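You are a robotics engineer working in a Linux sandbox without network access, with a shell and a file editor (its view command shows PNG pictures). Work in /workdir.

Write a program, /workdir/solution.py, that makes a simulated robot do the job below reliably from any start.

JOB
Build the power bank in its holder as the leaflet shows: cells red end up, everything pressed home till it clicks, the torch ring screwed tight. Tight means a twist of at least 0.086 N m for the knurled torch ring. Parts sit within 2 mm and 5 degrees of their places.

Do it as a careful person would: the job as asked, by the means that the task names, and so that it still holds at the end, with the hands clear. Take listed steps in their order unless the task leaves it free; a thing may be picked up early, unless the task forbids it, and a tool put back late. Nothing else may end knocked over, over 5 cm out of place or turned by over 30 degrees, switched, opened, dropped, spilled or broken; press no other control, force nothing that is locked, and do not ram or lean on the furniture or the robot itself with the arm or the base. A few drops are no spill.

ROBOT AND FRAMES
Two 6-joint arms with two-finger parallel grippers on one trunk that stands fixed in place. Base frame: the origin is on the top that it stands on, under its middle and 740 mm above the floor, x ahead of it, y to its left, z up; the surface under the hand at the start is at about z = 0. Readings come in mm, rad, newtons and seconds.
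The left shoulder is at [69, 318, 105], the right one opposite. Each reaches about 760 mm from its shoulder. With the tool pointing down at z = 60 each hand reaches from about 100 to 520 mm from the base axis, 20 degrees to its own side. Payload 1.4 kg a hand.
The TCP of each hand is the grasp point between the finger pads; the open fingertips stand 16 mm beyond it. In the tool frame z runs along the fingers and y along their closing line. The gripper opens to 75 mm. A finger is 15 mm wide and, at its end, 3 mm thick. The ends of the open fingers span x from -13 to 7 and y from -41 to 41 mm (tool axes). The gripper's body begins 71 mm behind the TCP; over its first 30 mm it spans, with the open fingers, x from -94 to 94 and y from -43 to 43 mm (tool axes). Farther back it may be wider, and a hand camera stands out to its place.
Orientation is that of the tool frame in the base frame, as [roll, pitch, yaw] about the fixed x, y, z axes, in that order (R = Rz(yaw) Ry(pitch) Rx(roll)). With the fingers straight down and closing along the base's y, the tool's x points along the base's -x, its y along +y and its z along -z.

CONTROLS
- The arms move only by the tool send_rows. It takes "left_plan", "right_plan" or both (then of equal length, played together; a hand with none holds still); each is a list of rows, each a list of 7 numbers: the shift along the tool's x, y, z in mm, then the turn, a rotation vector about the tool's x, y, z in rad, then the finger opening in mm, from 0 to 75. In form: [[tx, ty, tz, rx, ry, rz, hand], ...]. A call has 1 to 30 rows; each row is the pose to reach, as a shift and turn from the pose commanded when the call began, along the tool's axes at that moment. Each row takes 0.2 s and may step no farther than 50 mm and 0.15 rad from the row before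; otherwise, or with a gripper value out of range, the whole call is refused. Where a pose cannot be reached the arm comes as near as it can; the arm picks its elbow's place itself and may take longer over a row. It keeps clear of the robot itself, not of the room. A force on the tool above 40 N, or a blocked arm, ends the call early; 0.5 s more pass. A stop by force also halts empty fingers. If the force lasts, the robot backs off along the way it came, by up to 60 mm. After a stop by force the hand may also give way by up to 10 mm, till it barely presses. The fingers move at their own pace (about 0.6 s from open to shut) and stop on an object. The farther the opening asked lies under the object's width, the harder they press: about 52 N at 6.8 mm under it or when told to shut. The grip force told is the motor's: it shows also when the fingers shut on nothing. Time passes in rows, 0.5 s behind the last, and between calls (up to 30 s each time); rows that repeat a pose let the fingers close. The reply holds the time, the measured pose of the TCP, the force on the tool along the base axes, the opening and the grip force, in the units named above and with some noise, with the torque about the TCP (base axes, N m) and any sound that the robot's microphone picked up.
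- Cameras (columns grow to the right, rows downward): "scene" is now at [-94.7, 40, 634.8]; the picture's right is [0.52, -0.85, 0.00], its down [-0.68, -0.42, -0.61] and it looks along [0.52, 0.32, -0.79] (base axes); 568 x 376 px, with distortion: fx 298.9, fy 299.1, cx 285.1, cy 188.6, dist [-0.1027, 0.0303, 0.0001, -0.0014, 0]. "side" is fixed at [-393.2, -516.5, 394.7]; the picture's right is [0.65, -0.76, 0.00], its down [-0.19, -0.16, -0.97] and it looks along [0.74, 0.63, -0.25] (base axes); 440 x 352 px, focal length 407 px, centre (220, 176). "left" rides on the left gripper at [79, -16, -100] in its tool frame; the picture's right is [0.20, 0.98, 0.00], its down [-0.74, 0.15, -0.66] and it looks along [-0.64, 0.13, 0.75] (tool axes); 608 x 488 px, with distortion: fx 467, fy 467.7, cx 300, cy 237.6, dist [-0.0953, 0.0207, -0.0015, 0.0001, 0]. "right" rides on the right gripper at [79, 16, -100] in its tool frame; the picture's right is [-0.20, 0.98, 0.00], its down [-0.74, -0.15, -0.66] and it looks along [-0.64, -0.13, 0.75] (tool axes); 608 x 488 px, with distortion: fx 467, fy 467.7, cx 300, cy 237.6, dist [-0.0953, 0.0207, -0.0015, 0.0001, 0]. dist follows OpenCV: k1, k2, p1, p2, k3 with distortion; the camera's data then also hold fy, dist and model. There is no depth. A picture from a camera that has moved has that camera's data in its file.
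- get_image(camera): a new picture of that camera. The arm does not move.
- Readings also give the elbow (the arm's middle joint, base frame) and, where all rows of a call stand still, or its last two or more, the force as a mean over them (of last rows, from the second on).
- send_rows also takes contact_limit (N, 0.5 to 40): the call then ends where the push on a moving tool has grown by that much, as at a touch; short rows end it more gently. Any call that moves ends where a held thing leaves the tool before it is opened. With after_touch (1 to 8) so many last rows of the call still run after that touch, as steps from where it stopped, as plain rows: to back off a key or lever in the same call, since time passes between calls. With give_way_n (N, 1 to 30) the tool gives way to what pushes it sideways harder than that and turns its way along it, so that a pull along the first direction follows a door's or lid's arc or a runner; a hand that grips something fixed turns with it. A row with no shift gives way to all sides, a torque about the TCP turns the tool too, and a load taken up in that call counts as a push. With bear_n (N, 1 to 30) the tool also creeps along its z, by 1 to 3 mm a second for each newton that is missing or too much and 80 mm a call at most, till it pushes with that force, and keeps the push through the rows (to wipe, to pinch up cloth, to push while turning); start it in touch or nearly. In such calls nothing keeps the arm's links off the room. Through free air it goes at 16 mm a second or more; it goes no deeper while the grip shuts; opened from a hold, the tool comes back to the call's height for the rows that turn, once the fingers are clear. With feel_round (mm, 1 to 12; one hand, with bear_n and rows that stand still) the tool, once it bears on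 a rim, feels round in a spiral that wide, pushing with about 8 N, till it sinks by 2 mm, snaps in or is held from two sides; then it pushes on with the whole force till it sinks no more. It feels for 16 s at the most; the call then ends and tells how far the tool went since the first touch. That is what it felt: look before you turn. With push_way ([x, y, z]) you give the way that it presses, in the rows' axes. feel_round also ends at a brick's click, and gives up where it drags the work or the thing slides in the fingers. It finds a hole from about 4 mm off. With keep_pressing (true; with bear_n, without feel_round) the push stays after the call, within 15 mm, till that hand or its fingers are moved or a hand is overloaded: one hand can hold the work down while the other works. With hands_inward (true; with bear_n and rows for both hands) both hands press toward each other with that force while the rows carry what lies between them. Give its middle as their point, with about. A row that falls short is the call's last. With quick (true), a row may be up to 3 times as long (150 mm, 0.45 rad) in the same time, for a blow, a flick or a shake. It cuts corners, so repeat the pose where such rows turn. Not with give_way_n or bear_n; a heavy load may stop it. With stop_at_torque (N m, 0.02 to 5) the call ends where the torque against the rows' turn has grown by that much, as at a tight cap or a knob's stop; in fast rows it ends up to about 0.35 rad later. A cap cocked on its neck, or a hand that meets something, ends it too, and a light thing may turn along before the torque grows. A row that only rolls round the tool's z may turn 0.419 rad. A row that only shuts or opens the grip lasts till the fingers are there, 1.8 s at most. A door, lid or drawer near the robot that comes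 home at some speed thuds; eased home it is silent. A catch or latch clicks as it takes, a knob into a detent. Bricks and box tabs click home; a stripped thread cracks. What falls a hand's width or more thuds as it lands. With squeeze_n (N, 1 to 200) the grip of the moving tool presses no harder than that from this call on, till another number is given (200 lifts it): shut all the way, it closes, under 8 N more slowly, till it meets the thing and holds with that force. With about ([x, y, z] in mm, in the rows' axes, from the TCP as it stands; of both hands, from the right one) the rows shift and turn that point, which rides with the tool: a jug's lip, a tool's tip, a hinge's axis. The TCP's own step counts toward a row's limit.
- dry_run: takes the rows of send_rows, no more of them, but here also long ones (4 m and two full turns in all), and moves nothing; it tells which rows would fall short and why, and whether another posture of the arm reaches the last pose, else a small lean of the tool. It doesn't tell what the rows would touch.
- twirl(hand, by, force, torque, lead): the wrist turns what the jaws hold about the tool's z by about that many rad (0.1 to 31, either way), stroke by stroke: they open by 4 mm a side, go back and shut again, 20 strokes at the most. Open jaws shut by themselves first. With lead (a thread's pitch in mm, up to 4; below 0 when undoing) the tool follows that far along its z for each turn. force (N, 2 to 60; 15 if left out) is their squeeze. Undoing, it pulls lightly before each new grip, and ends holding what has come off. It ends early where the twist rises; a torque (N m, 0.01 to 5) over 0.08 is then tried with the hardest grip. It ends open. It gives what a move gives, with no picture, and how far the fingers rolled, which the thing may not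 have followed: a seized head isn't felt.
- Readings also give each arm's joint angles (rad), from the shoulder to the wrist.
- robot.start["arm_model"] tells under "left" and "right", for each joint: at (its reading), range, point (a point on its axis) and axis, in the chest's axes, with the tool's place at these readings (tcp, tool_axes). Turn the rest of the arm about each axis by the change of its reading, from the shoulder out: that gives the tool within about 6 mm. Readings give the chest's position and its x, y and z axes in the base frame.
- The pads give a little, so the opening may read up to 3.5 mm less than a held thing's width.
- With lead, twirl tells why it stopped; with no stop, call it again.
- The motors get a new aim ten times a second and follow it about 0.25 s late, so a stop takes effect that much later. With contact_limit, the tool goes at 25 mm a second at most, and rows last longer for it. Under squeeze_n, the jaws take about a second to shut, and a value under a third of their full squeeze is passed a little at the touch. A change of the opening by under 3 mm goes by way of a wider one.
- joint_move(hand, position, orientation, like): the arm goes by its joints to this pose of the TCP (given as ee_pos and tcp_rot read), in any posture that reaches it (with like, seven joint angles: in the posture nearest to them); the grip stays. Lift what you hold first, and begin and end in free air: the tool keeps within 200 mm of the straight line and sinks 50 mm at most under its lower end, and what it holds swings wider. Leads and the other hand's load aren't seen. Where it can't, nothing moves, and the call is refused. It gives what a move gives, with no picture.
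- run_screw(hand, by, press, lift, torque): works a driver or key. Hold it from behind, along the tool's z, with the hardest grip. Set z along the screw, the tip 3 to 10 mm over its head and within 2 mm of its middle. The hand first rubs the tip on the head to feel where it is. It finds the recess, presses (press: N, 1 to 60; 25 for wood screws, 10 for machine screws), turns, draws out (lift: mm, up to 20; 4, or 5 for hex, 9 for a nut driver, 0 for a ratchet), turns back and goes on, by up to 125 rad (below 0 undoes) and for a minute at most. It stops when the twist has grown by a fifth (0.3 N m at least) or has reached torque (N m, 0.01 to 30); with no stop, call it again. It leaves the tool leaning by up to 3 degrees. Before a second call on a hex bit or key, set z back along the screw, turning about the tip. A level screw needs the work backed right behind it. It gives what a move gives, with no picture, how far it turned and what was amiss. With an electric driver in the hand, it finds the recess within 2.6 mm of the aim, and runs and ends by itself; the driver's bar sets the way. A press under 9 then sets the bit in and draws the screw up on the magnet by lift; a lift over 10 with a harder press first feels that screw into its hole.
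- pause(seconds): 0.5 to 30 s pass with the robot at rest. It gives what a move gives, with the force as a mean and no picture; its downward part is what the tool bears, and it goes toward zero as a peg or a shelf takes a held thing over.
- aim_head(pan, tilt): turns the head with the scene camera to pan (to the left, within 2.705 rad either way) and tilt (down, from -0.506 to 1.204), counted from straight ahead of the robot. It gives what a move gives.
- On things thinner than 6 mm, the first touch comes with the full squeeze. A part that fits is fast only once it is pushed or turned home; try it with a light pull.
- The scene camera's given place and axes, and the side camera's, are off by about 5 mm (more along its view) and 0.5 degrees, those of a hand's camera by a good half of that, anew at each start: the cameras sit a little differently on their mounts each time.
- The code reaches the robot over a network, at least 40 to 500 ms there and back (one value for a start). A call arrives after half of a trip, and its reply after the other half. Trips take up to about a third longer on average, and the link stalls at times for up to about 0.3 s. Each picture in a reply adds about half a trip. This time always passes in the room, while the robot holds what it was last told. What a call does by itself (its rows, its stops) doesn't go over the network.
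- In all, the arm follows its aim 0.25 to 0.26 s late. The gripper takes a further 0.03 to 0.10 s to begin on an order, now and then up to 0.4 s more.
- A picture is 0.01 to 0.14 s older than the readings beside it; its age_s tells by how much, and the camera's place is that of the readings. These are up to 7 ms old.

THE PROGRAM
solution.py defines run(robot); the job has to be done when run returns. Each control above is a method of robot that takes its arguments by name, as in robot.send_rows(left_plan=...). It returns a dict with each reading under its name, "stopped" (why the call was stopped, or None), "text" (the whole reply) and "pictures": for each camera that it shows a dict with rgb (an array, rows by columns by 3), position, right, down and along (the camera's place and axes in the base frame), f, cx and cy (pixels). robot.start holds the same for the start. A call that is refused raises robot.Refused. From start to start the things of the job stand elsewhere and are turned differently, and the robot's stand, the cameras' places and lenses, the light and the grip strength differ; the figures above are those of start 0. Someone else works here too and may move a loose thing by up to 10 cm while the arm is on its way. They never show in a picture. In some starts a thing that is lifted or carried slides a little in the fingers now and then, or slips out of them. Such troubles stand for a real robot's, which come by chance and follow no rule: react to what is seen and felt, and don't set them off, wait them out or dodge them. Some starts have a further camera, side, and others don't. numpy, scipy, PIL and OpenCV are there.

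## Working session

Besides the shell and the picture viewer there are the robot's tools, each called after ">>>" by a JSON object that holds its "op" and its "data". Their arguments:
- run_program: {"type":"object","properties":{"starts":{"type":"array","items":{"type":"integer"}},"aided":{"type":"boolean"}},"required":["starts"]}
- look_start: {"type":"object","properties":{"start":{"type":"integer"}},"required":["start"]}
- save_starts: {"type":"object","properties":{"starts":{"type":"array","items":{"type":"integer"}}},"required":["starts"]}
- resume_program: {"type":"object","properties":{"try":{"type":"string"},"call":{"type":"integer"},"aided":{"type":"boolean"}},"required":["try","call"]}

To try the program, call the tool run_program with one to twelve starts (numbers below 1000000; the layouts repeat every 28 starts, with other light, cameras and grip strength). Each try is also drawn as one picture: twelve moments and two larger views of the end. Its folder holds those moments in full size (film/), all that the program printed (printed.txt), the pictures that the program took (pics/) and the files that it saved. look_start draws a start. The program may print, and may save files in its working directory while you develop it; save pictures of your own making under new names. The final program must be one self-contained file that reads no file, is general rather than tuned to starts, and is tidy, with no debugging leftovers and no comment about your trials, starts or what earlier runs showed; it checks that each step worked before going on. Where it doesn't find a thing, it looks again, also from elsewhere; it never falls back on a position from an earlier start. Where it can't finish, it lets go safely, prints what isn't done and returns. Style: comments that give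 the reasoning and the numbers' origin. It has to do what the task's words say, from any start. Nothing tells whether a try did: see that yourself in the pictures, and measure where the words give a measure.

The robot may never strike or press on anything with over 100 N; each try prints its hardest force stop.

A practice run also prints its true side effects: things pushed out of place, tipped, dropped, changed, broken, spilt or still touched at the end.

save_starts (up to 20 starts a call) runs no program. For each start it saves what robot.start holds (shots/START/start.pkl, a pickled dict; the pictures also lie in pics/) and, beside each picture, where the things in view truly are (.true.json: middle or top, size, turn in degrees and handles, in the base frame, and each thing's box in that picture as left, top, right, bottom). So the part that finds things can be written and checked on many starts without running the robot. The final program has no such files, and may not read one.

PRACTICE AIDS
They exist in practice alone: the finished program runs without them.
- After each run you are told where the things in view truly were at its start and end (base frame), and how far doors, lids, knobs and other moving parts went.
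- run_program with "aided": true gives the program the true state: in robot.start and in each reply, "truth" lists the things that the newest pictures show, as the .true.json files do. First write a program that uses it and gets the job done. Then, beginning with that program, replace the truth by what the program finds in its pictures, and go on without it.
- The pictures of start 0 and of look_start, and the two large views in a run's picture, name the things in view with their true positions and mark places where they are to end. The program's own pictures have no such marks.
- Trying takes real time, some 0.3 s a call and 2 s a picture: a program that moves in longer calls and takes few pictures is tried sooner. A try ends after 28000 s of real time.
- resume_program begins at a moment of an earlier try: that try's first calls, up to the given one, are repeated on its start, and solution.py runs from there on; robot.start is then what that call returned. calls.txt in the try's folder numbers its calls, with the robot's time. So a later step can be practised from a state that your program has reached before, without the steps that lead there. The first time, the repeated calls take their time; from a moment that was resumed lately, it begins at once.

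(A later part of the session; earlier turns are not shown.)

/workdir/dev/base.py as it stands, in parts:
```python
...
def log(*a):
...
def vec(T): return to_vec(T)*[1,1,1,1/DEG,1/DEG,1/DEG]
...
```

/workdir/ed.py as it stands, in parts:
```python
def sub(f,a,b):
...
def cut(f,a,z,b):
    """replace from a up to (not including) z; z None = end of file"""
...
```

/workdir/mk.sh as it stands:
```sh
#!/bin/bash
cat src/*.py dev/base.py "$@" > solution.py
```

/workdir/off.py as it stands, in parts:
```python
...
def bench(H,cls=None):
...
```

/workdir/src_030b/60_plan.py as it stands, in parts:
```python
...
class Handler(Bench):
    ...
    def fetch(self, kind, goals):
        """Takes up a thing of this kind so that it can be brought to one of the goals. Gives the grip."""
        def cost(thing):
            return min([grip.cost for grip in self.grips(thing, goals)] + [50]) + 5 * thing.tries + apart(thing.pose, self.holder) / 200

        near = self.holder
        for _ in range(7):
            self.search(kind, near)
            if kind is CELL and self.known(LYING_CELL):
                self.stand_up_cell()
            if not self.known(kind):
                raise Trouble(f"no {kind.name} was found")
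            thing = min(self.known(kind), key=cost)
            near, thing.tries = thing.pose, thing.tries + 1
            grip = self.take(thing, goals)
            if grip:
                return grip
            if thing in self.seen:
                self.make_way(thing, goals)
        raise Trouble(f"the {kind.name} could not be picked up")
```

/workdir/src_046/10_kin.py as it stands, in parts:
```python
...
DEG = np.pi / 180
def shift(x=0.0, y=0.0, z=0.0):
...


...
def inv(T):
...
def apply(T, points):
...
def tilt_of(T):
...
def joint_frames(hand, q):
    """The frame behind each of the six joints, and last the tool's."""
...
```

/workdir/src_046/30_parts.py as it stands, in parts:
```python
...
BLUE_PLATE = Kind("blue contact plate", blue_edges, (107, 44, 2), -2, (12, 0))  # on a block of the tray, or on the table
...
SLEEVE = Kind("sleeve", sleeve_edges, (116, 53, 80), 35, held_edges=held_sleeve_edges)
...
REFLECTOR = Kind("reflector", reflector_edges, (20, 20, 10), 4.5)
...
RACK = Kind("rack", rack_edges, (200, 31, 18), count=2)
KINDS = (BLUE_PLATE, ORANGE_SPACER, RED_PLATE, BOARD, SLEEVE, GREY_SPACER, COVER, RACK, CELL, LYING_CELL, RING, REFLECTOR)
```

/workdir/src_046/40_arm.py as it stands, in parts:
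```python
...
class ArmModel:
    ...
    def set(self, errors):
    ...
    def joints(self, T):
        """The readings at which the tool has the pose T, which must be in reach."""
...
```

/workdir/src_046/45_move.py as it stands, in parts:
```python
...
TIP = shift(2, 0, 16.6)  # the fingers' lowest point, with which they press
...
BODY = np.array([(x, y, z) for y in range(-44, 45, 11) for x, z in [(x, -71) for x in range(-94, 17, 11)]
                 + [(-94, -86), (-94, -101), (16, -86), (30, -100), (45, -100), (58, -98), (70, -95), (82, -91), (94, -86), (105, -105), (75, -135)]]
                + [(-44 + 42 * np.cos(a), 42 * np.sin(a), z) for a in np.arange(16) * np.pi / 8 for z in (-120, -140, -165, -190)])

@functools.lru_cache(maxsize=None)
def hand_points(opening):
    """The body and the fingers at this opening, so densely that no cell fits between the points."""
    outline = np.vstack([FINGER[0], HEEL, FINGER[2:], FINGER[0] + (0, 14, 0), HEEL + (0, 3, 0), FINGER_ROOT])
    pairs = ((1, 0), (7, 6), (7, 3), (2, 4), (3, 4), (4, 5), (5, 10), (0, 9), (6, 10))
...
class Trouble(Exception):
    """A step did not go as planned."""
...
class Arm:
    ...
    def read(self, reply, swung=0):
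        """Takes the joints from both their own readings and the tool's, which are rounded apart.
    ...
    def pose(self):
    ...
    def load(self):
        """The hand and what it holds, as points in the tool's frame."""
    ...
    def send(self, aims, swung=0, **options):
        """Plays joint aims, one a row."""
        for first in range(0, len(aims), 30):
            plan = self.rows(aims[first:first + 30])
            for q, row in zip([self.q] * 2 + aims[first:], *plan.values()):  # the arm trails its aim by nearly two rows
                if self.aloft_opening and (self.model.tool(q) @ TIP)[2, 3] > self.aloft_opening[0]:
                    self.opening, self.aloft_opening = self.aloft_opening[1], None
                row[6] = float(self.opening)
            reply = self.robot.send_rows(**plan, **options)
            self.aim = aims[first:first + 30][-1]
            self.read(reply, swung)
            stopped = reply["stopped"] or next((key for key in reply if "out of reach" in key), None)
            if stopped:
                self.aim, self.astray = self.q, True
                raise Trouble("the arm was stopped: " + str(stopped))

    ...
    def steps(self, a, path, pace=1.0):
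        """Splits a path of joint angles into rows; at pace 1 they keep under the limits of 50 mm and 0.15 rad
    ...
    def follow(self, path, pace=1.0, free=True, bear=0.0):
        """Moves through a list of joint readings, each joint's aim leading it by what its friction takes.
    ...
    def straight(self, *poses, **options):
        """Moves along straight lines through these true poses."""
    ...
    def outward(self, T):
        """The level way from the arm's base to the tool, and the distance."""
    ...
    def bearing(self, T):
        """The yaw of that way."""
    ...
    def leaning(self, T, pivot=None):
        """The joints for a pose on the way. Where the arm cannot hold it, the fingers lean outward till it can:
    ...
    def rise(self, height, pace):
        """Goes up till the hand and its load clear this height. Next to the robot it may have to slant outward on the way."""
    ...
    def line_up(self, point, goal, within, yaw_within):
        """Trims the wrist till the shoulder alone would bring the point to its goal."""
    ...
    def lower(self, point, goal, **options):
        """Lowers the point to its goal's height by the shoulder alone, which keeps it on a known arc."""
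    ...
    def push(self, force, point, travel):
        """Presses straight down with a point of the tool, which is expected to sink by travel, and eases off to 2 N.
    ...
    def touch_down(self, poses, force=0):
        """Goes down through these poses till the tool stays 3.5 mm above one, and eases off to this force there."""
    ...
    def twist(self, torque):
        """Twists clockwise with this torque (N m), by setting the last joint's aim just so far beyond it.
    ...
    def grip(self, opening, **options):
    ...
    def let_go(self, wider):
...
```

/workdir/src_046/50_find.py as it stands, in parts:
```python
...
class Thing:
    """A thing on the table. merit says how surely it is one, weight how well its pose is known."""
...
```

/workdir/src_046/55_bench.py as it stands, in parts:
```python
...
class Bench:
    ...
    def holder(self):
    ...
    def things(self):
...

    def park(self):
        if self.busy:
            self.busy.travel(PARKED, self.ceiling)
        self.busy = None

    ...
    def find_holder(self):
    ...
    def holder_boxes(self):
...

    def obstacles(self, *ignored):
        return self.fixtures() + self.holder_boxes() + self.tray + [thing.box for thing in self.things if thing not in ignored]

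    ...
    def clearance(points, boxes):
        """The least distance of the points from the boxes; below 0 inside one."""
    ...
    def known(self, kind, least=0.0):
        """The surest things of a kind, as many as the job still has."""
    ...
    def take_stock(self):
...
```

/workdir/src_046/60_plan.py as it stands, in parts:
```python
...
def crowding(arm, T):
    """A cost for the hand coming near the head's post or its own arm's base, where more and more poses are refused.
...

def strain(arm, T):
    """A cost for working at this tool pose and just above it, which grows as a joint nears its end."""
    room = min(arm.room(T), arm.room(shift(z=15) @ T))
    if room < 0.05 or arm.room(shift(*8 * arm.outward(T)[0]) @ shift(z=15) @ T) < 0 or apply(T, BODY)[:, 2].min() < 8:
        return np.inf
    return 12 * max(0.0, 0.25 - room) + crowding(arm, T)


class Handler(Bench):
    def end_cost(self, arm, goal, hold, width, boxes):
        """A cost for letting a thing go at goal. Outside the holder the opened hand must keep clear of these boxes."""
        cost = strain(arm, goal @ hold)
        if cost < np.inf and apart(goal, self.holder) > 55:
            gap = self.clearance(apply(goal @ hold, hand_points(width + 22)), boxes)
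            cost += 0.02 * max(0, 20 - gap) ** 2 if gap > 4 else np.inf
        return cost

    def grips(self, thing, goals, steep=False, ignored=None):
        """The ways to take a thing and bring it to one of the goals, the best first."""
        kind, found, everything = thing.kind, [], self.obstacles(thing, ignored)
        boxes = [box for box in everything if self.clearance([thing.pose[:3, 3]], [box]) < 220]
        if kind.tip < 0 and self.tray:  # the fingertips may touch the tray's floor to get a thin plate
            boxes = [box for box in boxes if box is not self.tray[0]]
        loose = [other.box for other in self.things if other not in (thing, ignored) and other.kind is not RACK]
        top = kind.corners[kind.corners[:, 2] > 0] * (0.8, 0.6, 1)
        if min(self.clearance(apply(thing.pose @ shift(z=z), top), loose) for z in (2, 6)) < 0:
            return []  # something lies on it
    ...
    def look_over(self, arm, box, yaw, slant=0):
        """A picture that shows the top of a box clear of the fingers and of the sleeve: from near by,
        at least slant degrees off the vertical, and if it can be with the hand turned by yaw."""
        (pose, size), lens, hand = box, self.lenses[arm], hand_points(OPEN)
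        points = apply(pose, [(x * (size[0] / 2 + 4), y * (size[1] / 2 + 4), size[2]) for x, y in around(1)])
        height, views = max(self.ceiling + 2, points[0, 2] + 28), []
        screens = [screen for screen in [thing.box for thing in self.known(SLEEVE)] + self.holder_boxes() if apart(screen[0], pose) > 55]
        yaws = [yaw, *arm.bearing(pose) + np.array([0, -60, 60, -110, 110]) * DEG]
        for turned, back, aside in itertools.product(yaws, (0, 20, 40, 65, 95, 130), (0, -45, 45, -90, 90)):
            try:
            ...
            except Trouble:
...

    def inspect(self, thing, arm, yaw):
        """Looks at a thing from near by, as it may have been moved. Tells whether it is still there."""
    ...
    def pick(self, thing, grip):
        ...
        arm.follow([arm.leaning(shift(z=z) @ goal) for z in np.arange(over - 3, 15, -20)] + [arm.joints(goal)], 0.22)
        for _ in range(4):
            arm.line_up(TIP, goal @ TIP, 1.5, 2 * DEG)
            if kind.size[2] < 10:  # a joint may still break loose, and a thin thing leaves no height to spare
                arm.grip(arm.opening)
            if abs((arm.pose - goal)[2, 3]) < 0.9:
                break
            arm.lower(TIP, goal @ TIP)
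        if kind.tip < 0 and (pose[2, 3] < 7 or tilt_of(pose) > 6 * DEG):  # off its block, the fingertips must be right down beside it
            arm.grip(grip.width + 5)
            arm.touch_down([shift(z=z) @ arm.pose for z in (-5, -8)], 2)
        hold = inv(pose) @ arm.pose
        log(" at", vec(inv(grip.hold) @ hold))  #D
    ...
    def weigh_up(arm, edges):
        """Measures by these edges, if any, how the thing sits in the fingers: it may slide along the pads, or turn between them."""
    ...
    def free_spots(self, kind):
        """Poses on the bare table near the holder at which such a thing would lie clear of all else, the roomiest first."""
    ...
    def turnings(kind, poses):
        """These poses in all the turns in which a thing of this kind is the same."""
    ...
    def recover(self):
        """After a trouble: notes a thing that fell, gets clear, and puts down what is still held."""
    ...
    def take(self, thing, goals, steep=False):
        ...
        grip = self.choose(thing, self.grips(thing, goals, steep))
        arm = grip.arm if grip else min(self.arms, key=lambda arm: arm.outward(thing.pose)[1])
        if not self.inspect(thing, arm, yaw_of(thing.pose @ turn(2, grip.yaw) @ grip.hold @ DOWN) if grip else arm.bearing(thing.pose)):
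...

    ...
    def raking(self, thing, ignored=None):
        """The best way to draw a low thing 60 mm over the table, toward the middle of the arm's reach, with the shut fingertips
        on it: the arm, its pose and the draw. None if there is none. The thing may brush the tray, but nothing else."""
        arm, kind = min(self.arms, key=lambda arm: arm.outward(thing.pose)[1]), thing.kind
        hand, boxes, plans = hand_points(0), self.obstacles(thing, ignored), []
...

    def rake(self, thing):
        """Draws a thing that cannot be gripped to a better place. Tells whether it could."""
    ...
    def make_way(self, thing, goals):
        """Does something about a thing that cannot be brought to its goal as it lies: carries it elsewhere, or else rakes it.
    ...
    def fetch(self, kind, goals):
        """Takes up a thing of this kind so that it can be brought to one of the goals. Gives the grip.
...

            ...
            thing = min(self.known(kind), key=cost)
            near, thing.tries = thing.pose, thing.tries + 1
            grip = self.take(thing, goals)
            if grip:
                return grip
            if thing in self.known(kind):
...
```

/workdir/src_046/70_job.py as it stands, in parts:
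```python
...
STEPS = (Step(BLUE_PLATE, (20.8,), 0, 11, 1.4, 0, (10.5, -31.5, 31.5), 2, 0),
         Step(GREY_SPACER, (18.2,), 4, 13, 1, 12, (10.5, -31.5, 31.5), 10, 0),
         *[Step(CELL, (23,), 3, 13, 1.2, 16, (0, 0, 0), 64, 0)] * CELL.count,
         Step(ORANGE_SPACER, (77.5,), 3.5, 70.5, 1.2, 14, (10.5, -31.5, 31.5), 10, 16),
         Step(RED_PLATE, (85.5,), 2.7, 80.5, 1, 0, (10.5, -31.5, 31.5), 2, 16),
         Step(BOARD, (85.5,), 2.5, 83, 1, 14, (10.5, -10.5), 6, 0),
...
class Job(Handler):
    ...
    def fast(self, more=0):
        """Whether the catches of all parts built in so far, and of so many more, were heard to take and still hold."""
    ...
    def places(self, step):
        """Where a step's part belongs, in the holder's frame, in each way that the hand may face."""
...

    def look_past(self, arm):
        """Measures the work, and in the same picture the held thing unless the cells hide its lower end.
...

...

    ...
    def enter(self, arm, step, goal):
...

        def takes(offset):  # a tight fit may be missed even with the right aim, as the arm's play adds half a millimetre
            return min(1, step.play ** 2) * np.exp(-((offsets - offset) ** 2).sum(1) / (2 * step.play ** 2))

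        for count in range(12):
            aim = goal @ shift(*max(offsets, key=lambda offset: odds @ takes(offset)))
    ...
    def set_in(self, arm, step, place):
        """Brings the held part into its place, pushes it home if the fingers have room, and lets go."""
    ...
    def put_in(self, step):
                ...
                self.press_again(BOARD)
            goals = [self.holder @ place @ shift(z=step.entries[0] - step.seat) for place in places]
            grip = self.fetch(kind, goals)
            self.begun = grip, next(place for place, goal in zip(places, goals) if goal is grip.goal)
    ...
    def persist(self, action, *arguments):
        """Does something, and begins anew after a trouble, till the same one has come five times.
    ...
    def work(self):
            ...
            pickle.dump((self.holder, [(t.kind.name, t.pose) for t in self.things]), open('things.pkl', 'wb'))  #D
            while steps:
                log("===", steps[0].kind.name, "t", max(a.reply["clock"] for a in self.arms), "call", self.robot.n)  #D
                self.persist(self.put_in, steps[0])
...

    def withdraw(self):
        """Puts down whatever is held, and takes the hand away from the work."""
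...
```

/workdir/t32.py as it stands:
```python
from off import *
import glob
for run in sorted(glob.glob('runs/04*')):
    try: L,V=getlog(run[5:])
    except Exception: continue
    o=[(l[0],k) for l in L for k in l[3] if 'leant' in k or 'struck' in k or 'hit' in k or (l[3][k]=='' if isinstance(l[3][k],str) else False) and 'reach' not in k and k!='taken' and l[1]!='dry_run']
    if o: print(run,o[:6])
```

```bash
cd /workdir; python t32.py | cut -c1-260 | head -8; cat > e1.py <<'E'
from ed import *
# C: the wrist's motor
sub('45','''

@functools.lru_cache(maxsize=None)
def hand_points''','''# The motor that stands out ahead of the wrist, in the fifth joint's frame.
MOTOR = np.array([(x, 36 * np.cos(a), 36 * np.sin(a)) for a in np.arange(12) * np.pi / 6 for x in (55, 75, 95, 115)])


@functools.lru_cache(maxsize=None)
def hand_points''')
sub('45','''if "out of reach" in key), None)''','''if "out of reach" in key or "leant on" in key), None)''')
cut('60','def strain(arm, T):','    def end_cost(','''class Handler(Bench):
    def strain(self, arm, T):
        """A cost for working at this tool pose and just above it, which grows as a joint nears its end."""
        room = min(arm.room(T), arm.room(shift(z=15) @ T))
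        if room < 0.05 or arm.room(shift(*8 * arm.outward(T)[0]) @ shift(z=15) @ T) < 0 or apply(T, BODY)[:, 2].min() < 8:
            return np.inf
        if tilt_of(T) > 15 * DEG and self.clearance(apply(joint_frames(arm.hand, arm.joints(T))[4], MOTOR), self.tall_boxes()) < 5:
            return np.inf
        return 12 * max(0.0, 0.25 - room) + crowding(arm, T)

''')
s=open('src/60_plan.py').read()
import re
s=re.sub(r'(?<![.\w])(?<!def )strain\(arm','self.strain(arm',s);open('src/60_plan.py','w').write(s)
sub('60','[screen for screen in [thing.box for thing in self.known(SLEEVE)] + self.holder_boxes() if','[screen for screen in self.tall_boxes() if')
sub('55','''    def obstacles(''','''    def tall_boxes(self):
        return self.holder_boxes() + [thing.box for thing in self.known(SLEEVE)]

    def obstacles(''')
sub('55','''    def park(self):''','''    def nearest(self, thing):
        """The arm that is nearest to a thing."""
        return min(self.arms, key=lambda arm: arm.outward(thing.pose)[1])

    def park(self):''')
sub('60','grip.arm if grip else min(self.arms, key=lambda arm: arm.outward(thing.pose)[1])','grip.arm if grip else self.nearest(thing)')
sub('60','arm, kind = min(self.arms, key=lambda arm: arm.outward(thing.pose)[1]), thing.kind','arm, kind = self.nearest(thing), thing.kind')
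# B
sub('60','''        for _ in range(4):
            arm.line_up(TIP, goal @ TIP, 1.5, 2 * DEG)''','''        for _ in range(7):
            arm.line_up(TIP, goal @ TIP, 1.5, 2 * DEG)''')
sub('60','''            if abs((arm.pose - goal)[2, 3]) < 0.9:
                break
            arm.lower(TIP, goal @ TIP)
        if kind.tip < 0 and (pose[2, 3] < 7 or tilt_of(pose) > 6 * DEG):  # off its block, the fingertips must be right down beside it
            arm.grip(grip.width + 5)
            arm.touch_down([shift(z=z) @ arm.pose for z in (-5, -8)], 2)
''','''            if -1.3 < (arm.pose - goal)[2, 3] < 0.9:
                break
            arm.lower(TIP, goal @ TIP)
        if kind.tip < 0 and (pose[2, 3] < 7 or tilt_of(pose) > 6 * DEG):  # off its block, the fingertips must be right down beside it
            arm.grip(grip.width + 5)
            arm.touch_down([shift(z=z) @ arm.pose for z in (-5, -8)], 2)
        elif kind.tip < 0 and (arm.pose - goal)[2, 3] > 1.3:  # taken by its very edge, a plate would flip away
            raise Trouble(f"the fingers did not get down beside the {kind.name}")
''')
sub('60','''            near, thing.tries = thing.pose, thing.tries + 1
''','''            near, thing.tries = thing.pose, thing.tries + 1
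            if len(thing.missed) + (tilt_of(thing.pose) > 6 * DEG) > 2 and self.rake(thing):  # it lies badly, as when it leans on something
                thing.missed.clear()
''')
# D
sub('70','''        def takes(offset):  # a tight fit may be missed even with the right aim, as the arm's play adds half a millimetre
            return min(1, step.play ** 2) * np.exp(''','''        def takes(offset):
            return np.exp(''')
sub('70','for count in range(12):','for count in range(16):')
sub('70','''    def look_past(self, arm):''','''    def goals(self, step):
        """The poses over those places from which the part goes in."""
        return [self.holder @ place @ shift(z=step.entries[0] - step.seat) for place in self.places(step)]

    def clear_base(self, step):
        """To get at a small part right by its base, the hand leans so far back that the growing work would be in its way.
        So such a part is moved out beforehand."""
        for thing in self.known(step.kind):
            arm = self.nearest(thing)
            while thing in self.things and thing.tries < 4 and arm.outward(thing.pose)[1] < 100:
                thing.tries += 1
                if self.inspect(thing, arm, arm.bearing(thing.pose)):
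                    self.make_way(thing, self.goals(step))

    def look_past(self, arm):''')
sub('70','''            goals = [self.holder @ place @ shift(z=step.entries[0] - step.seat) for place in places]
''','''            goals = self.goals(step)
''')
sub('70','''            while steps:
''','''            for step in steps[-2:]:
                self.persist(self.clear_base, step)
            while steps:
''')
E
python e1.py; grep -n "strain(" src/*.py | cut -c1-150; ls runs/*/things.pkl | wc -l
cat > t35.py <<'E'
from off import *
import sys
done=set()
for f in sorted(glob.glob('runs/*/things.pkl'),reverse=True):
    n=int(f.split('start')[1].split('/')[0])%28
    if n in done: continue
    H,ts=pickle.load(open(f,'rb'));done.add(n)
    j=bench(H,Job);K={k.name:k for k in KINDS}
    if j.arms[1].outward(H)[1]>540: del j.arms[1]
    for step in STEPS[-7:]:
        later=[s.kind for s in STEPS[STEPS.index(step):]]+[RACK]
        j.seen=[Thing(K[a],p) for a,p in ts if a in K and K[a] in later]
        j.built=[Thing(s.kind,shift(z=s.seat)) for s in STEPS[:STEPS.index(step)]]
        for t in j.known(step.kind):
            r=j.nearest(t).outward(t.pose)[1]
            if r<150:
                sp=j.turnings(t.kind,j.free_spots(t.kind)[:3])
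                g=j.grips(t,sp,True);tb=j.tall_boxes;j.tall_boxes=lambda:[];g0=j.grips(t,sp,True);j.tall_boxes=tb
                print(n,t.kind.name,round(r),len(g),len(g0),[round(x.cost,1) for x in g[:1]+g0[:1]],'rake',bool(j.raking(t)))
print(sorted(done))
E
time python t35.py 2>&1 | tail -30
```

```text
runs/046_start97 [(724, 'the left forearm leant on something, up to 19 N'), (726, 'the left forearm leant on something, up to 16 N'), (814, 'the left forearm leant on something, up to 39 N'), (816, 'the left forearm leant on something, up to 35 N')]
src/60_plan.py:64:    def strain(self, arm, T):
src/60_plan.py:75:        cost = self.strain(arm, goal @ hold)
src/60_plan.py:94:            starts = [(yaw, self.strain(arm, thing.pose @ turn(2, yaw) @ hold)) for yaw in yaws]
src/60_plan.py:380:                cost = self.strain(arm, T) + self.strain(arm, draw @ T) + abs(pitch) / 10 + brushed - gain / 5
83
15 reflector 89 132 155 [np.float64(8.0), np.float64(6.2)] rake True
13 board 146 87 92 [np.float64(3.1), np.float64(3.1)] rake True
13 reflector 81 80 104 [np.float64(10.4), np.float64(6.0)] rake True
12 reflector 146 164 167 [np.float64(3.1), np.float64(3.1)] rake True
10 reflector 110 201 216 [np.float64(3.3), np.float64(3.3)] rake True
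4 reflector 149 178 186 [np.float64(2.6), np.float64(2.6)] rake True
27 reflector 104 187 187 [np.float64(4.0), np.float64(4.0)] rake True
22 reflector 116 161 169 [np.float64(2.8), np.float64(2.8)] rake True
18 orange cell spacer 138 51 51 [np.float64(4.6), np.float64(4.6)] rake True
17 reflector 126 174 181 [np.float64(2.7), np.float64(2.7)] rake True
14 reflector 149 170 176 [np.float64(2.9), np.float64(2.9)] rake True
11 orange cell spacer 137 14 14 [np.float64(9.2), np.float64(9.2)] rake True
19 reflector 147 148 148 [np.float64(1.5), np.float64(1.5)] rake False
24 reflector 118 135 141 [np.float64(2.7), np.float64(2.7)] rake True
[0, 1, 2, 3, 4, 5, 6, 7, 8, 9, 10, 11, 12, 13, 14, 15, 16, 17, 18, 19, 20, 21, 22, 23, 24, 26, 27]
real	0m47.884s
user	0m47.941s
sys	0m0.120s
```

```bash
cd /workdir; cat > dev/mix.py <<'E'
CAP=700
def main(robot):
    global STEPS
    ALL=STEPS;STEPS=STEPS[-4:]
    old=Job.look_past
    def lp(self,arm):
        if arm.thing.kind is SLEEVE and (arm.pose@arm.held)[2,3]<50: return self.weigh_up(arm,sleeve_outline)
        old(self,arm)
    Job.look_past=lp
    j=Job(robot);j.find_holder();j.take_stock()
    def attempt(name,f,*a):
        log('===',name,'t',max(a.reply['clock'] for a in j.arms),'call',robot.n)
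        try: j.persist(f,*a)
        except (Trouble,robot.Refused): log('TROUBLE: GAVE UP');j.recover()
    refl=j.known(REFLECTOR)[0]
    if j.nearest(refl).outward(refl.pose)[1]<100:
        attempt('clear',j.clear_base,STEPS[-2]);log('refl now',vec(j.known(REFLECTOR)[0].pose))
        def cycle(s): j.fetch(s.kind,[j.holder@p for p in j.turnings(s.kind,[shift(z=s.entries[0])])]);j.recover()
        def drop(s):
            arm=j.fetch(s.kind,[j.holder@p for p in j.turnings(s.kind,[shift(z=s.entries[0])])]).arm;T=arm.pose@arm.held;way=T[:3,1]*np.sign(T[:3,1]@(blue-T[:3,3]))
            arm.follow([arm.leaning(shift(*-15*way)@shift(z=-21)@arm.pose)],0.3);log('DROP');arm.grip(arm.girth+6);arm.rise(40,0.3);arm.grip(0);j.recover()
            j.known(s.kind)[0].missed=[np.eye(4)]*2
        blue=j.known(BLUE_PLATE)[0].pose[:3,3]
        attempt('red drop',drop,ALL[-6]);attempt('red',cycle,ALL[-6])
        return
    s=STEPS[0];goals=j.goals(s);grip=j.fetch(SLEEVE,goals);arm=grip.arm
    place=next(p for p,g in zip(j.places(s),goals) if g is grip.goal);thing=arm.thing
    j.set_in(arm,s._replace(force=0,depth=2.8),place);T0=arm.pose;log('SET',arm.catches)
    j.built.append(Thing(SLEEVE,place,merit=0))
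    def press(): 
        if not j.fast(): j.press(arm,s,place,2)
        log('PRESSED',arm.catches)
    def regrip():
        arm.rise(103,0.3);arm.grip(72);T=j.holder@place@inv(arm.held);arm.straight(shift(z=56)@T,T,pace=0.3,free=False);arm.line_up(TIP,T@TIP,1,1*DEG);arm.grip(0,squeeze_n=200);arm.thing=thing
        arm.held=inv(arm.pose)@j.holder@place;log('GRIPPED',arm.catches,arm.width)
    press()
    for cycle in range(3):
        regrip()
        for k,(how,v) in enumerate((('lift',4),('twist',0.6),('twist',-0.6),('push',25),('twist',1.3),('twist',-1.3),('yank',8))):
            if not j.fast(): break
            T=arm.pose
            if how=='twist': arm.twist(v)
            elif how=='push': arm.push(v,TIP,0)
            else:
                arm.straight(shift(z=v)@T,pace=0.12 if how=='lift' else 1,free=False);log('  up',(arm.pose-T)[:3,3],arm.catches);arm.straight(T,pace=0.12,free=False)
            log('TRIED',how,v,arm.catches)
        arm.push(2,TIP,0)
        if j.fast(): arm.let_go(12);break
        if cycle==0:
            arm.let_go(12);press()
            if j.fast(): continue
            regrip()
        arm.lower(arm.held,j.holder@place@shift(z=3),free=False);log('LIFTED',vec(inv(j.holder@place)@arm.pose@arm.held),arm.catches)
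        arm.let_go(12);press()
    j.withdraw()
E
./mk.sh dev/mix.py; python -c "import solution"
```

```text
(no output)
```

>>> {"op": "run_program", "data": {"starts": [97,99,90,93,87], "aided": true}}

```text
start 97: the program ran to its end; ended at 292 s after 216 calls; force stops 0; side effects: none; picture: runs/047_start97/film.png
truly, at the start (base frame, mm): blue contact plate middle [317.0, 662.0, 13.0], turned -98.0 degrees; red contact plate middle [390.0, 649.0, 13.0], turned -102.0 degrees; torch reflector middle [139.0, 318.0, 5.0], turned -35.0 degrees; grey cell spacer middle [171.0, 622.0, 5.0], turned -135.0 degrees; lithium cell middle [278.0, 345.0, 33.0], turned -162.0 degrees; lithium cell middle [232.0, 225.0, 37.0], turned -48.0 degrees; lithium cell middle [228.0, 185.0, 37.0], turned -1.0 degrees; lithium cell middle [224.0, 145.0, 37.0], turned 46.0 degrees; lithium cell middle [421.0, 82.0, 33.0], turned 54.0 degrees; lithium cell middle [395.0, 490.0, 33.0], turned 36.0 degrees; lithium cell middle [412.0, 338.0, 33.0], turned 97.0 degrees; lithium cell middle [315.0, 213.0, 37.0], turned 107.0 degrees; lithium cell middle [321.0, 173.0, 37.0], turned 154.0 degrees; lithium cell middle [327.0, 133.0, 37.0], turned -159.0 degrees; orange cell spacer middle [416.0, 185.0, 8.0], turned 124.0 degrees; power bank board middle [166.0, 401.0, 7.0], turned -33.0 degrees
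truly, at the end (base frame, mm): blue contact plate middle [317.0, 662.0, 13.0], turned -98.0 degrees; red contact plate middle [217.0, 529.0, 1.0], turned -150.0 degrees; torch reflector middle [239.0, 450.0, 5.0], turned 73.0 degrees; grey cell spacer middle [171.0, 622.0, 5.0], turned -135.0 degrees; lithium cell middle [278.0, 345.0, 33.0], turned -162.0 degrees; lithium cell middle [232.0, 225.0, 37.0], turned -48.0 degrees; lithium cell middle [228.0, 185.0, 37.0], turned -1.0 degrees; lithium cell middle [224.0, 145.0, 37.0], turned 46.0 degrees; lithium cell middle [421.0, 82.0, 33.0], turned 54.0 degrees; lithium cell middle [395.0, 490.0, 33.0], turned 36.0 degrees; lithium cell middle [412.0, 338.0, 33.0], turned 97.0 degrees; lithium cell middle [315.0, 213.0, 37.0], turned 107.0 degrees; lithium cell middle [321.0, 173.0, 37.0], turned 154.0 degrees; lithium cell middle [327.0, 133.0, 37.0], turned -159.0 degrees; orange cell spacer middle [416.0, 185.0, 8.0], turned 124.0 degrees; power bank board middle [166.0, 401.0, 7.0], turned -33.0 degrees

start 99: the program ran to its end; ended at 503 s after 264 calls; force stops 0; side effects: none; picture: runs/047_start99/film.png
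truly, at the start (base frame, mm): blue contact plate middle [374.0, 591.0, 13.0], turned -80.0 degrees; red contact plate middle [447.0, 601.0, 13.0], turned -84.0 degrees; torch reflector middle [145.0, 340.0, 5.0], turned 33.0 degrees; grey cell spacer middle [182.0, 700.0, 5.0], turned -47.0 degrees; lithium cell middle [283.0, 299.0, 37.0], turned -93.0 degrees; lithium cell middle [281.0, 259.0, 37.0], turned -46.0 degrees; lithium cell middle [278.0, 219.0, 37.0], turned 1.0 degrees; lithium cell middle [276.0, 179.0, 37.0], turned 48.0 degrees; lithium cell middle [147.0, 92.0, 33.0], turned 1.0 degrees; lithium cell middle [448.0, 317.0, 33.0], turned -138.0 degrees; lithium cell middle [406.0, 293.0, 33.0], turned -106.0 degrees; lithium cell middle [353.0, 180.0, 37.0], turned 96.0 degrees; lithium cell middle [352.0, 140.0, 37.0], turned 143.0 degrees; lithium cell middle [350.0, 100.0, 37.0], turned -170.0 degrees; orange cell spacer middle [189.0, 457.0, 8.0], turned -168.0 degrees; power bank board middle [521.0, 612.0, 16.0], turned -80.0 degrees
truly, at the end (base frame, mm): blue contact plate middle [237.0, 570.0, 1.0], turned 179.0 degrees; red contact plate middle [192.0, 194.0, 1.0], turned 90.0 degrees; torch reflector middle [214.0, 391.0, 5.0], turned -22.0 degrees; grey cell spacer middle [182.0, 700.0, 5.0], turned -47.0 degrees; lithium cell middle [283.0, 299.0, 37.0], turned -93.0 degrees; lithium cell middle [281.0, 259.0, 37.0], turned -46.0 degrees; lithium cell middle [278.0, 219.0, 37.0], turned 1.0 degrees; lithium cell middle [276.0, 179.0, 37.0], turned 48.0 degrees; lithium cell middle [147.0, 92.0, 33.0], turned 1.0 degrees; lithium cell middle [448.0, 317.0, 33.0], turned -138.0 degrees; lithium cell middle [406.0, 293.0,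 33.0], turned -106.0 degrees; lithium cell middle [353.0, 180.0, 37.0], turned 96.0 degrees; lithium cell middle [352.0, 140.0, 37.0], turned 143.0 degrees; lithium cell middle [350.0, 100.0, 37.0], turned -170.0 degrees; orange cell spacer middle [189.0, 457.0, 8.0], turned -168.0 degrees; power bank board middle [519.0, 624.0, 16.0], turned -80.0 degrees

start 90: the program ran to its end; ended at 302 s after 162 calls; force stops 0; side effects: pb sleeve is still touched; picture: runs/047_start90/film.png
truly, at the start (base frame, mm): blue contact plate middle [348.0, 161.0, 13.0], turned -106.0 degrees; red contact plate middle [418.0, 139.0, 13.0], turned -110.0 degrees; torch reflector middle [461.0, -176.0, 5.0], turned -55.0 degrees; grey cell spacer middle [228.0, -20.0, 5.0], turned -115.0 degrees; lithium cell middle [241.0, -140.0, 33.0], turned -141.0 degrees; lithium cell middle [266.0, -265.0, 37.0], turned -39.0 degrees; lithium cell middle [269.0, -305.0, 37.0], turned 8.0 degrees; lithium cell middle [272.0, -345.0, 37.0], turned 55.0 degrees; lithium cell middle [167.0, -254.0, 33.0], turned 59.0 degrees; lithium cell middle [504.0, -161.0, 33.0], turned 11.0 degrees; lithium cell middle [330.0, -245.0, 37.0], turned 51.0 degrees; lithium cell middle [330.0, -285.0, 37.0], turned 98.0 degrees; lithium cell middle [330.0, -325.0, 37.0], turned 145.0 degrees; lithium cell middle [374.0, -408.0, 33.0], turned 23.0 degrees; orange cell spacer middle [403.0, -184.0, 8.0], turned -92.0 degrees; power bank board middle [113.0, -13.0, 7.0], turned -77.0 degrees
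truly, at the end (base frame, mm): blue contact plate middle [348.0, 161.0, 13.0], turned -106.0 degrees; red contact plate middle [418.0, 139.0, 13.0], turned -110.0 degrees; torch reflector middle [461.0, -176.0, 5.0], turned -55.0 degrees; grey cell spacer middle [228.0, -20.0, 5.0], turned -115.0 degrees; lithium cell middle [241.0, -140.0, 33.0], turned -141.0 degrees; lithium cell middle [266.0, -265.0, 37.0], turned -39.0 degrees; lithium cell middle [269.0, -305.0, 37.0], turned 8.0 degrees; lithium cell middle [272.0, -345.0, 37.0], turned 55.0 degrees; lithium cell middle [167.0, -254.0, 33.0], turned 59.0 degrees; lithium cell middle [504.0, -161.0, 33.0], turned 11.0 degrees; lithium cell middle [330.0, -245.0, 37.0], turned 51.0 degrees; lithium cell middle [330.0, -285.0, 37.0], turned 98.0 degrees; lithium cell middle [330.0, -325.0, 37.0], turned 145.0 degrees; lithium cell middle [374.0, -408.0, 33.0], turned 23.0 degrees; orange cell spacer middle [403.0, -184.0, 8.0], turned -92.0 degrees; power bank board middle [113.0, -13.0, 7.0], turned -77.0 degrees
ine 2424, in f
    r=getattr(s.r,n)(**k);s.n+=1
           ~~~~~~~~~~~~^^
Refused: row 1 steps farther than a row can; nothing moved

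start 93: the program ran to its end; ended at 429 s after 226 calls; force stops 0; side effects: none; picture: runs/047_start93/film.png
truly, at the start (base frame, mm): blue contact plate middle [325.0, 554.0, 13.0], turned -88.0 degrees; red contact plate middle [399.0, 553.0, 13.0], turned -92.0 degrees; torch reflector middle [399.0, 10.0, 5.0], turned -39.0 degrees; grey cell spacer middle [191.0, 391.0, 5.0], turned -27.0 degrees; lithium cell middle [226.0, 300.0, 33.0], turned 151.0 degrees; lithium cell middle [175.0, 197.0, 37.0], turned -50.0 degrees; lithium cell middle [170.0, 158.0, 37.0], turned -3.0 degrees; lithium cell middle [165.0, 118.0, 37.0], turned 44.0 degrees; lithium cell middle [262.0, 14.0, 33.0], turned -16.0 degrees; lithium cell middle [322.0, 197.0, 37.0], turned 5.0 degrees; lithium cell middle [456.0, 167.0, 33.0], turned -4.0 degrees; lithium cell middle [324.0, 117.0, 37.0], turned 99.0 degrees; lithium cell middle [325.0, 77.0, 37.0], turned 146.0 degrees; lithium cell middle [326.0, 37.0, 37.0], turned -167.0 degrees; orange cell spacer middle [405.0, 120.0, 8.0], turned 90.0 degrees; power bank board middle [506.0, 405.0, 7.0], turned -108.0 degrees
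truly, at the end (base frame, mm): blue contact plate middle [325.0, 554.0, 13.0], turned -88.0 degrees; red contact plate middle [399.0, 553.0, 13.0], turned -92.0 degrees; torch reflector middle [399.0, 10.0, 5.0], turned -39.0 degrees; grey cell spacer middle [191.0, 391.0, 5.0], turned -27.0 degrees; lithium cell middle [226.0, 300.0, 33.0], turned 151.0 degrees; lithium cell middle [175.0, 197.0, 37.0], turned -50.0 degrees; lithium cell middle [170.0, 158.0, 37.0], turned -3.0 degrees; lithium cell middle [165.0, 118.0, 37.0], turned 44.0 degrees; lithium cell middle [262.0, 14.0, 33.0], turned -16.0 degrees; lithium cell middle [322.0, 197.0, 37.0], turned 5.0 degrees; lithium cell middle [456.0, 167.0, 33.0], turned -4.0 degrees; lithium cell middle [324.0, 117.0, 37.0], turned 99.0 degrees; lithium cell middle [325.0, 77.0, 37.0], turned 146.0 degrees; lithium cell middle [326.0, 37.0, 37.0], turned -167.0 degrees; orange cell spacer middle [405.0, 120.0, 8.0], turned 90.0 degrees; power bank board middle [506.0, 405.0, 7.0], turned -108.0 degrees

start 87: the program ran to its end; ended at 324 s after 177 calls; force stops 0; side effects: pb sleeve is still touched; picture: runs/047_start87/film.png
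truly, at the start (base frame, mm): blue contact plate middle [361.0, 530.0, 13.0], turned -88.0 degrees; red contact plate middle [435.0, 530.0, 13.0], turned -92.0 degrees; torch reflector middle [509.0, 237.0, 5.0], turned -67.0 degrees; grey cell spacer middle [201.0, 658.0, 5.0], turned 93.0 degrees; lithium cell middle [245.0, 256.0, 37.0], turned -106.0 degrees; lithium cell middle [234.0, 217.0, 37.0], turned -59.0 degrees; lithium cell middle [223.0, 179.0, 37.0], turned -12.0 degrees; lithium cell middle [212.0, 141.0, 37.0], turned 35.0 degrees; lithium cell middle [189.0, 0.0, 33.0], turned -125.0 degrees; lithium cell middle [227.0, 347.0, 33.0], turned 68.0 degrees; lithium cell middle [367.0, 142.0, 33.0], turned 90.0 degrees; lithium cell middle [314.0, 92.0, 37.0], turned 94.0 degrees; lithium cell middle [311.0, 52.0, 37.0], turned 141.0 degrees; lithium cell middle [308.0, 12.0, 37.0], turned -172.0 degrees; orange cell spacer middle [430.0, 196.0, 8.0], turned -75.0 degrees; power bank board middle [169.0, 434.0, 7.0], turned -98.0 degrees
truly, at the end (base frame, mm): blue contact plate middle [361.0, 530.0, 13.0], turned -88.0 degrees; red contact plate middle [435.0, 530.0, 13.0], turned -92.0 degrees; torch reflector middle [509.0, 237.0, 5.0], turned -67.0 degrees; grey cell spacer middle [201.0, 658.0, 5.0], turned 93.0 degrees; lithium cell middle [245.0, 256.0, 37.0], turned -106.0 degrees; lithium cell middle [234.0, 217.0, 37.0], turned -59.0 degrees; lithium cell middle [223.0, 179.0, 37.0], turned -12.0 degrees; lithium cell middle [212.0, 141.0, 37.0], turned 35.0 degrees; lithium cell middle [189.0, 0.0, 33.0], turned -125.0 degrees; lithium cell middle [227.0, 347.0, 33.0], turned 68.0 degrees; lithium cell middle [367.0, 142.0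, 33.0], turned 90.0 degrees; lithium cell middle [314.0, 92.0, 37.0], turned 94.0 degrees; lithium cell middle [311.0, 52.0, 37.0], turned 141.0 degrees; lithium cell middle [308.0, 12.0, 37.0], turned -172.0 degrees; orange cell spacer middle [430.0, 196.0, 8.0], turned -75.0 degrees; power bank board middle [169.0, 434.0, 7.0], turned -98.0 degrees
ine 2424, in f
    r=getattr(s.r,n)(**k);s.n+=1
           ~~~~~~~~~~~~^^
Refused: row 1 steps farther than a row can; nothing moved
```

```bash
cd /workdir; for s in 90 93 87; do echo == $s; awk '/ entered/{p=1} p' runs/047_start$s/log.txt | grep -v "lined\|fix\|inspect\|grip \|held\|File\|^    \|down" | cut -c1-130; done; for s in 97 99; do echo == $s; awk '/===/{p=1} p' runs/047_start$s/log.txt | grep -v "lined\|fix\|held\|File\|^    \|  down\|close\| at " | cut -c1-150; done
```

```text
== 90
 entered [-1.    0.38 -3.75  0.61  0.27 -0.15] False
 entered [ 0.71 -0.73 -2.25 -0.13  0.13 -0.22] False
SET 0
   # 149 send_rows {'heard': 'snap'}
 pressed [ 0.76 -0.71 94.21] to [ 1.08 -0.59 93.47] True
PRESSED 1
GRIPPED 1 52.4
  up [0.65 0.25 1.45] 1
TRIED lift 4 1
TRIED twist 0.6 1
TRIED twist -0.6 1
TRIED push 25 1
TRIED twist 1.3 1
Traceback (most recent call last):
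Refused: row 1 steps farther than a row can; nothing moved

end 161 calls 361 s, cpu 36
== 93
 entered [-0.03  0.96 -3.91  0.86  0.08  0.22] False
 entered [ 0.37 -0.04 -3.18  0.67  0.12  0.12] False
SET 0
   # 206 send_rows {'heard': 'snap'}
 pressed [ 0.69 -0.62 94.75] to [ 0.85 -1.14 93.01] True
PRESSED 1
GRIPPED 1 52.4
  up [0.28 0.14 3.18] 1
TRIED lift 4 1
TRIED twist 0.6 1
TRIED twist -0.6 1
TRIED push 25 1
TRIED twist 1.3 1
TRIED twist -1.3 1
  up [0.06 0.14 6.43] 1
TRIED yank 8 1
end 226 calls 521 s, cpu 95
== 87
 entered [ 0.68  3.59 -4.61  1.4  -0.16  0.06] False
 entered [-0.4   1.33 -2.74  0.89  0.3   0.06] False
SET 0
   # 165 send_rows {'heard': 'snap'}
 pressed [-0.62 -1.24 95.73] to [ 2.45 -1.95 84.52] True
PRESSED 1
GRIPPED 1 52.3
  up [-0.04  0.02  1.9 ] 1
TRIED lift 4 1
TRIED twist 0.6 1
TRIED twist -0.6 1
TRIED push 25 1
TRIED twist 1.3 1
Traceback (most recent call last):
Refused: row 1 steps farther than a row can; nothing moved

end 176 calls 392 s, cpu 59
== 97
=== clear t 132.6 call 86
 inspect True [137.61 318.13  -0.97  -0.55   0.08  -0.01] moved [-2.55  3.63 -1.01] things 23
 make way reflector
   # 90 dry_run {'left hand would fall short': "row 15 (row 15: the arm would meet the robot's body; short by 4.0 mm and 0.0 rad; another posture of t
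   # 91 dry_run {'left hand would fall short': "row 14, 15, 16, 17, 18 (row 14: the arm would meet the robot's body; short by 7.0 mm and 0.0 rad; no c
   # 92 dry_run {'left hand would fall short': "row 8, 9, 10, 11, 12, 14, 15, 16, 17, 18, 19, 20 (row 8: the arm would meet the robot's body; short by
   # 93 dry_run {'left hand would fall short': "row 11, 18, 19, 21, 22, 23, 24, 25, 26, 27 (row 11: the arm would meet the robot's body; short by 7.0 
   # 94 dry_run {'left hand would fall short': "row 12, 13, 14, 15, 16, 17 (row 12: the arm would meet the robot's body; short by 21.0 mm and 0.0 rad;
   # 95 dry_run {'left hand would fall short': "row 10, 11, 12, 13, 14, 15, 16 (row 10: the arm would meet the robot's body; short by 21.0 mm and 0.0 
   # 96 dry_run {'left hand would fall short': "row 11, 12, 13, 14, 15, 16, 17, 18, 19, 20 (row 11: the arm would meet the robot's body; short by 20.0
   # 97 dry_run {'left hand would fall short': "row 11, 18, 19, 20, 21, 22, 23, 24, 25, 26, 27 (row 11: the arm would meet the robot's body; short by 
   # 98 dry_run {'left hand would fall short': "row 14, 15, 16, 17, 18, 19, 20 (row 14: the arm would meet the robot's body; short by 7.0 mm and 0.0 r
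   # 99 dry_run {'left hand would fall short': "row 22, 23, 24, 25, 26, 27, 28 (row 22: the arm would meet the robot's body; short by 5.0 mm and 0.0 r
   # 100 dry_run {'left hand would fall short': "row 11, 12, 13, 14, 15, 16, 17, 18 (row 11: the arm would meet the robot's body; short by 20.0 mm and
   # 101 dry_run {'left hand would fall short': "row 13, 14, 15, 16, 17, 18, 19, 20 (row 13: the arm would meet the robot's body; short by 23.0 mm and
   # 102 dry_run {'left hand would fall short': "row 20, 21, 22, 23, 24, 25, 26, 27 (row 20: the arm would meet the robot's body; short by 22.0 mm and
   # 103 dry_run {'left hand would fall short': "row 19 (row 19: the arm would meet the robot's body; short by 5.0 mm and 0.0 rad; another posture of 
   # 104 dry_run {'left hand would fall short': "row 12, 25 (row 12: the arm would meet the robot's body; short by 8.0 mm and 0.017 rad; another postu
   # 105 dry_run {'left hand would fall short': "row 11, 12, 13, 14, 15, 16, 17 (row 11: the arm would meet the robot's body; short by 11.0 mm and 0.0
   # 106 dry_run {'left hand would fall short': "row 13, 14, 15, 16, 17, 18, 19, 20 (row 13: the arm would meet the robot's body; short by 4.0 mm and 
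   # 107 dry_run {'left hand would fall short': "row 9, 10, 11, 12, 13, 14, 15, 16, 17, 18, 19, 20, 21, 22 (row 9: the arm would meet the robot's body
   # 108 dry_run {'left hand would fall short': "row 12, 17, 18, 19, 20, 21, 22, 23, 24, 25, 26, 27, 28 (row 12: the arm would meet the robot's body; 
   # 109 dry_run {'left hand would fall short': "row 16, 17, 18, 19, 20, 21, 22 (row 16: the arm would meet the robot's body; short by 19.0 mm and 0.0
   # 110 dry_run {'left hand would fall short': "row 22, 23, 24, 25, 26, 27, 28 (row 22: the arm would meet the robot's body; short by 17.0 mm and 0.0
   # 111 dry_run {'left hand would fall short': "row 12, 13, 14, 15, 16, 17, 18, 19 (row 12: the arm would meet the robot's body; short by 16.0 mm and
   # 112 dry_run {'left hand would fall short': "row 16, 17, 18, 19, 20, 21, 22, 23, 24 (row 16: the arm would meet the robot's body; short by 8.0 mm 
   # 113 dry_run {'left hand would fall short': "row 12, 20, 21, 22, 23, 24, 25, 26, 27, 28 (row 12: the arm would meet the robot's body; short by 10.
   # 114 dry_run {'left hand would fall short': "row 9, 10, 11, 12, 13, 14, 15, 16 (row 9: the arm would meet the robot's body; short by 10.0 mm and 0
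   # 115 dry_run {'left hand would fall short': "row 10, 11, 12, 13, 14, 15, 16, 17 (row 10: the arm would meet the robot's body; short by 16.0 mm and
   # 116 dry_run {'left hand would fall short': "row 14, 15, 16, 17, 18, 19, 20, 21, 22 (row 14: the arm would meet the robot's body; short by 5.0 mm 
   # 117 dry_run {'left hand would fall short': "row 9, 10, 11, 12, 13, 14, 20, 21, 22, 23, 24, 25, 26, 27, 28 (row 9: the arm would meet the robot's 
   # 118 dry_run {'left hand would fall short': "row 14, 15, 16, 17, 18, 19, 20, 21, 22 (row 14: the arm would meet the robot's body; short by 9.0 mm 
   # 119 dry_run {'left hand would fall short': "row 10, 11, 12, 13, 14, 15, 20, 21, 22, 23, 24, 25, 26, 27, 28 (row 10: the arm would meet the robot'
   # 120 dry_run {'left hand would fall short': "row 9, 10, 11, 12, 13, 14, 15, 16 (row 9: the arm would meet the robot's body; short by 11.0 mm and 0
   # 121 dry_run {'left hand would fall short': "row 8, 9, 10, 11, 12, 13, 14, 15 (row 8: the arm would meet the robot's body; short by 19.0 mm and 0.
   # 122 dry_run {'left hand would fall short': "row 10, 11, 12, 13, 14, 15, 16, 17 (row 10: the arm would meet the robot's body; short by 22.0 mm and
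   # 123 dry_run {'left hand would fall short': "row 16, 17, 18, 19, 20, 21, 22, 23, 24 (row 16: the arm would meet the robot's body; short by 8.0 mm 
   # 124 dry_run {'left hand would fall short': "row 11, 20, 21, 22, 23, 24, 25, 26, 27, 28 (row 11: the arm would meet the robot's body; short by 13.
   # 125 dry_run {'left hand would fall short': "row 18, 19, 20, 21, 22, 23, 24 (row 18: the arm would meet the robot's body; short by 9.0 mm and 0.0 
   # 126 dry_run {'left hand would fall short': "row 22, 23, 24, 25, 26, 27, 28 (row 22: the arm would meet the robot's body; short by 8.0 mm and 0.0 
   # 127 dry_run {'left hand would fall short': "row 7, 8, 9, 10, 11, 12, 13, 14, 15 (row 7: the arm would meet the robot's body; short by 9.0 mm and 
   # 128 dry_run {'left hand would fall short': "row 12, 13, 14, 15, 16, 17, 18, 19 (row 12: the arm would meet the robot's body; short by 19.0 mm and
   # 129 dry_run {'left hand would fall short': "row 12, 13, 14, 15, 16, 17, 18, 19 (row 12: the arm would meet the robot's body; short by 14.0 mm and
   # 130 dry_run {'left hand would fall short': "row 9, 10, 11, 12, 13, 14, 15, 16 (row 9: the arm would meet the robot's body; short by 19.0 mm and 0
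   # 131 dry_run {'left hand would fall short': "row 11, 12, 13, 14, 15, 16, 17, 18 (row 11: the arm would meet the robot's body; short by 7.0 mm and 
 inspect True [138.01 318.22  -1.1   -0.5    0.43  -0.  ] moved [ 0.4   0.09 -0.13] things 23
 grip 6.4 left [-1.96  0.    5.48  0.   30.    0.  ] 36.0 q [ 33.61   3.56  50.19 -26.42  -5.3    9.62]
 table -0.893165336786236 -0.10970513241690227
 put down [-2.1  -0.98 -0.5  -0.26  0.91  0.01] [236.1  452.37   0.     0.     0.   150.  ] []
refl now [238.41 452.17  -0.5   -1.28  -0.02 150.01]
=== red drop t 198.9 call 154
 inspect True [391.91 654.15  15.39   0.03  -0.4   78.16] moved [-2.01  3.62  3.38] things 23
 grip 1.6 left [  1.48   0.    -1.22   0.   -10.     0.  ] 54.0 q [ 48.94  50.28 -37.39 -24.58   4.69  30.26]
DROP
=== red t 233.7 call 177
 inspect True [410.45 648.95  14.49  11.     9.18  74.2 ] moved [ 4.03 -0.12  2.49] things 23
 grip 5.1 left [  3.88   0.    -0.4    0.   -20.     0.  ] 54.0 q [ 40.88  53.14 -41.21 -23.97  21.24  30.96]
 put down [ 1.02  1.17  1.    0.1  -0.06  0.12] [216.1  532.37   0.     0.     0.    30.  ] []
end 216 calls 369 s, cpu 55
== 99
=== clear t 163.2 call 103
 inspect True [142.27 336.75  -0.99  -0.06  -0.02  -0.  ] moved [ 2.36 -2.64 -0.78] things 21
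 make way reflector
 inspect True [141.73 337.36  -1.05   0.2    0.04  -0.  ] moved [-0.55  0.61 -0.06] things 21
 grip 4.8 left [-6.4   0.    7.36  0.   20.    0.  ] 36.0 q [ 35.99  -2.83  49.37 -23.59  -4.15  15.77]
 table 0.4890603158786746 -0.2767832368016627
 put down [-1.08 -0.13 -0.36  0.11  0.26  0.  ] [211.41 390.41   0.     0.     0.     0.  ] []
refl now [210.33 390.28  -0.36   0.11   0.26   0.  ]
=== red drop t 218.5 call 130
 inspect True [440.7  602.73  12.25   0.2   -1.02  96.82] moved [-2.16 -0.06 -0.18] things 21
 grip 4.0 left [-3.32  0.   -0.85  0.   10.    0.  ] 54.0 q [  28.45   46.62  -25.61  -21.79   11.54 -113.93]
DROP
=== red t 245.9 call 148
 inspect True [458.88 604.59  10.53  12.14  13.63  98.55] moved [ 1.32 -3.36 -1.47] things 21
 make way red contact plate
 rake red contact plate [466.48 580.38  13.61   1.67 -25.96   7.24] [ 10.42 -59.09]
 rake red contact plate [474.18 521.1   12.98   4.32 -15.61  30.75] [-45.96  38.57]
 inspect False [423.33 584.06  10.53  12.14  13.63  98.55] moved [0. 0. 0.] things 21
 inspect True [457.21 608.15  10.2   12.02  13.55  97.57] moved [-1.82 -0.57  0.23] things 21
 make way red contact plate
 rake red contact plate [457.67 633.45  14.17   2.45 -35.94   7.55] [ 10.42 -59.09]
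 inspect False [467.63 549.06  10.2   12.02  13.55  97.57] moved [0. 0. 0.] things 21
 inspect True [458.34 606.34  10.09  11.79  13.16  97.76] moved [-1.11 -2.82  1.61] things 21
 make way red contact plate
 rake red contact plate [462.37 606.88  13.98   2.38 -35.95   7.31] [ 10.42 -59.09]
 inspect False [468.76 547.26  10.09  11.79  13.16  97.76] moved [0. 0. 0.] things 21
 inspect True [457.44 605.42  10.55  12.24  13.56  97.9 ] moved [-0.76 -3.12  1.72] things 21
 make way red contact plate
 inspect True [366.15 606.93  13.45  -0.34  -0.5  100.8 ] moved [1.02 0.92 0.95] things 21
 grip 1.6 left [ 0.  0. -2.  0.  0.  0.] 60.0 q [ 47.    49.21 -33.1  -12.69   1.36  51.85]
 put down [-0.13  0.16  3.13  0.25  0.04  0.17] [231.41 570.41   0.     0.     0.     0.  ] []
 inspect True [459.2  604.24  10.66  12.14  13.51  97.68] moved [ 0.88 -3.05  0.  ] things 21
 make way red contact plate
 rake red contact plate [466.43 579.97  13.76   1.66 -25.96   7.19] [-45.96 -38.57]
 inspect False [413.24 565.68  10.66  12.14  13.51  97.68] moved [0. 0. 0.] things 21
 inspect True [450.56 601.07  12.49  -0.13  -1.25  99.47] moved [-0.8  -0.45  0.09] things 21
 grip 4.5 left [-3.32  0.   -0.85  0.   10.    0.  ] 54.0 q [  27.62   49.8   -31.37  -18.86   11.58 -110.39]
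 put down [ 0.19 -0.27  5.25  0.21 -0.33  0.48] [191.41 190.41   0.     0.     0.    90.  ] []
end 264 calls 601 s, cpu 132
```

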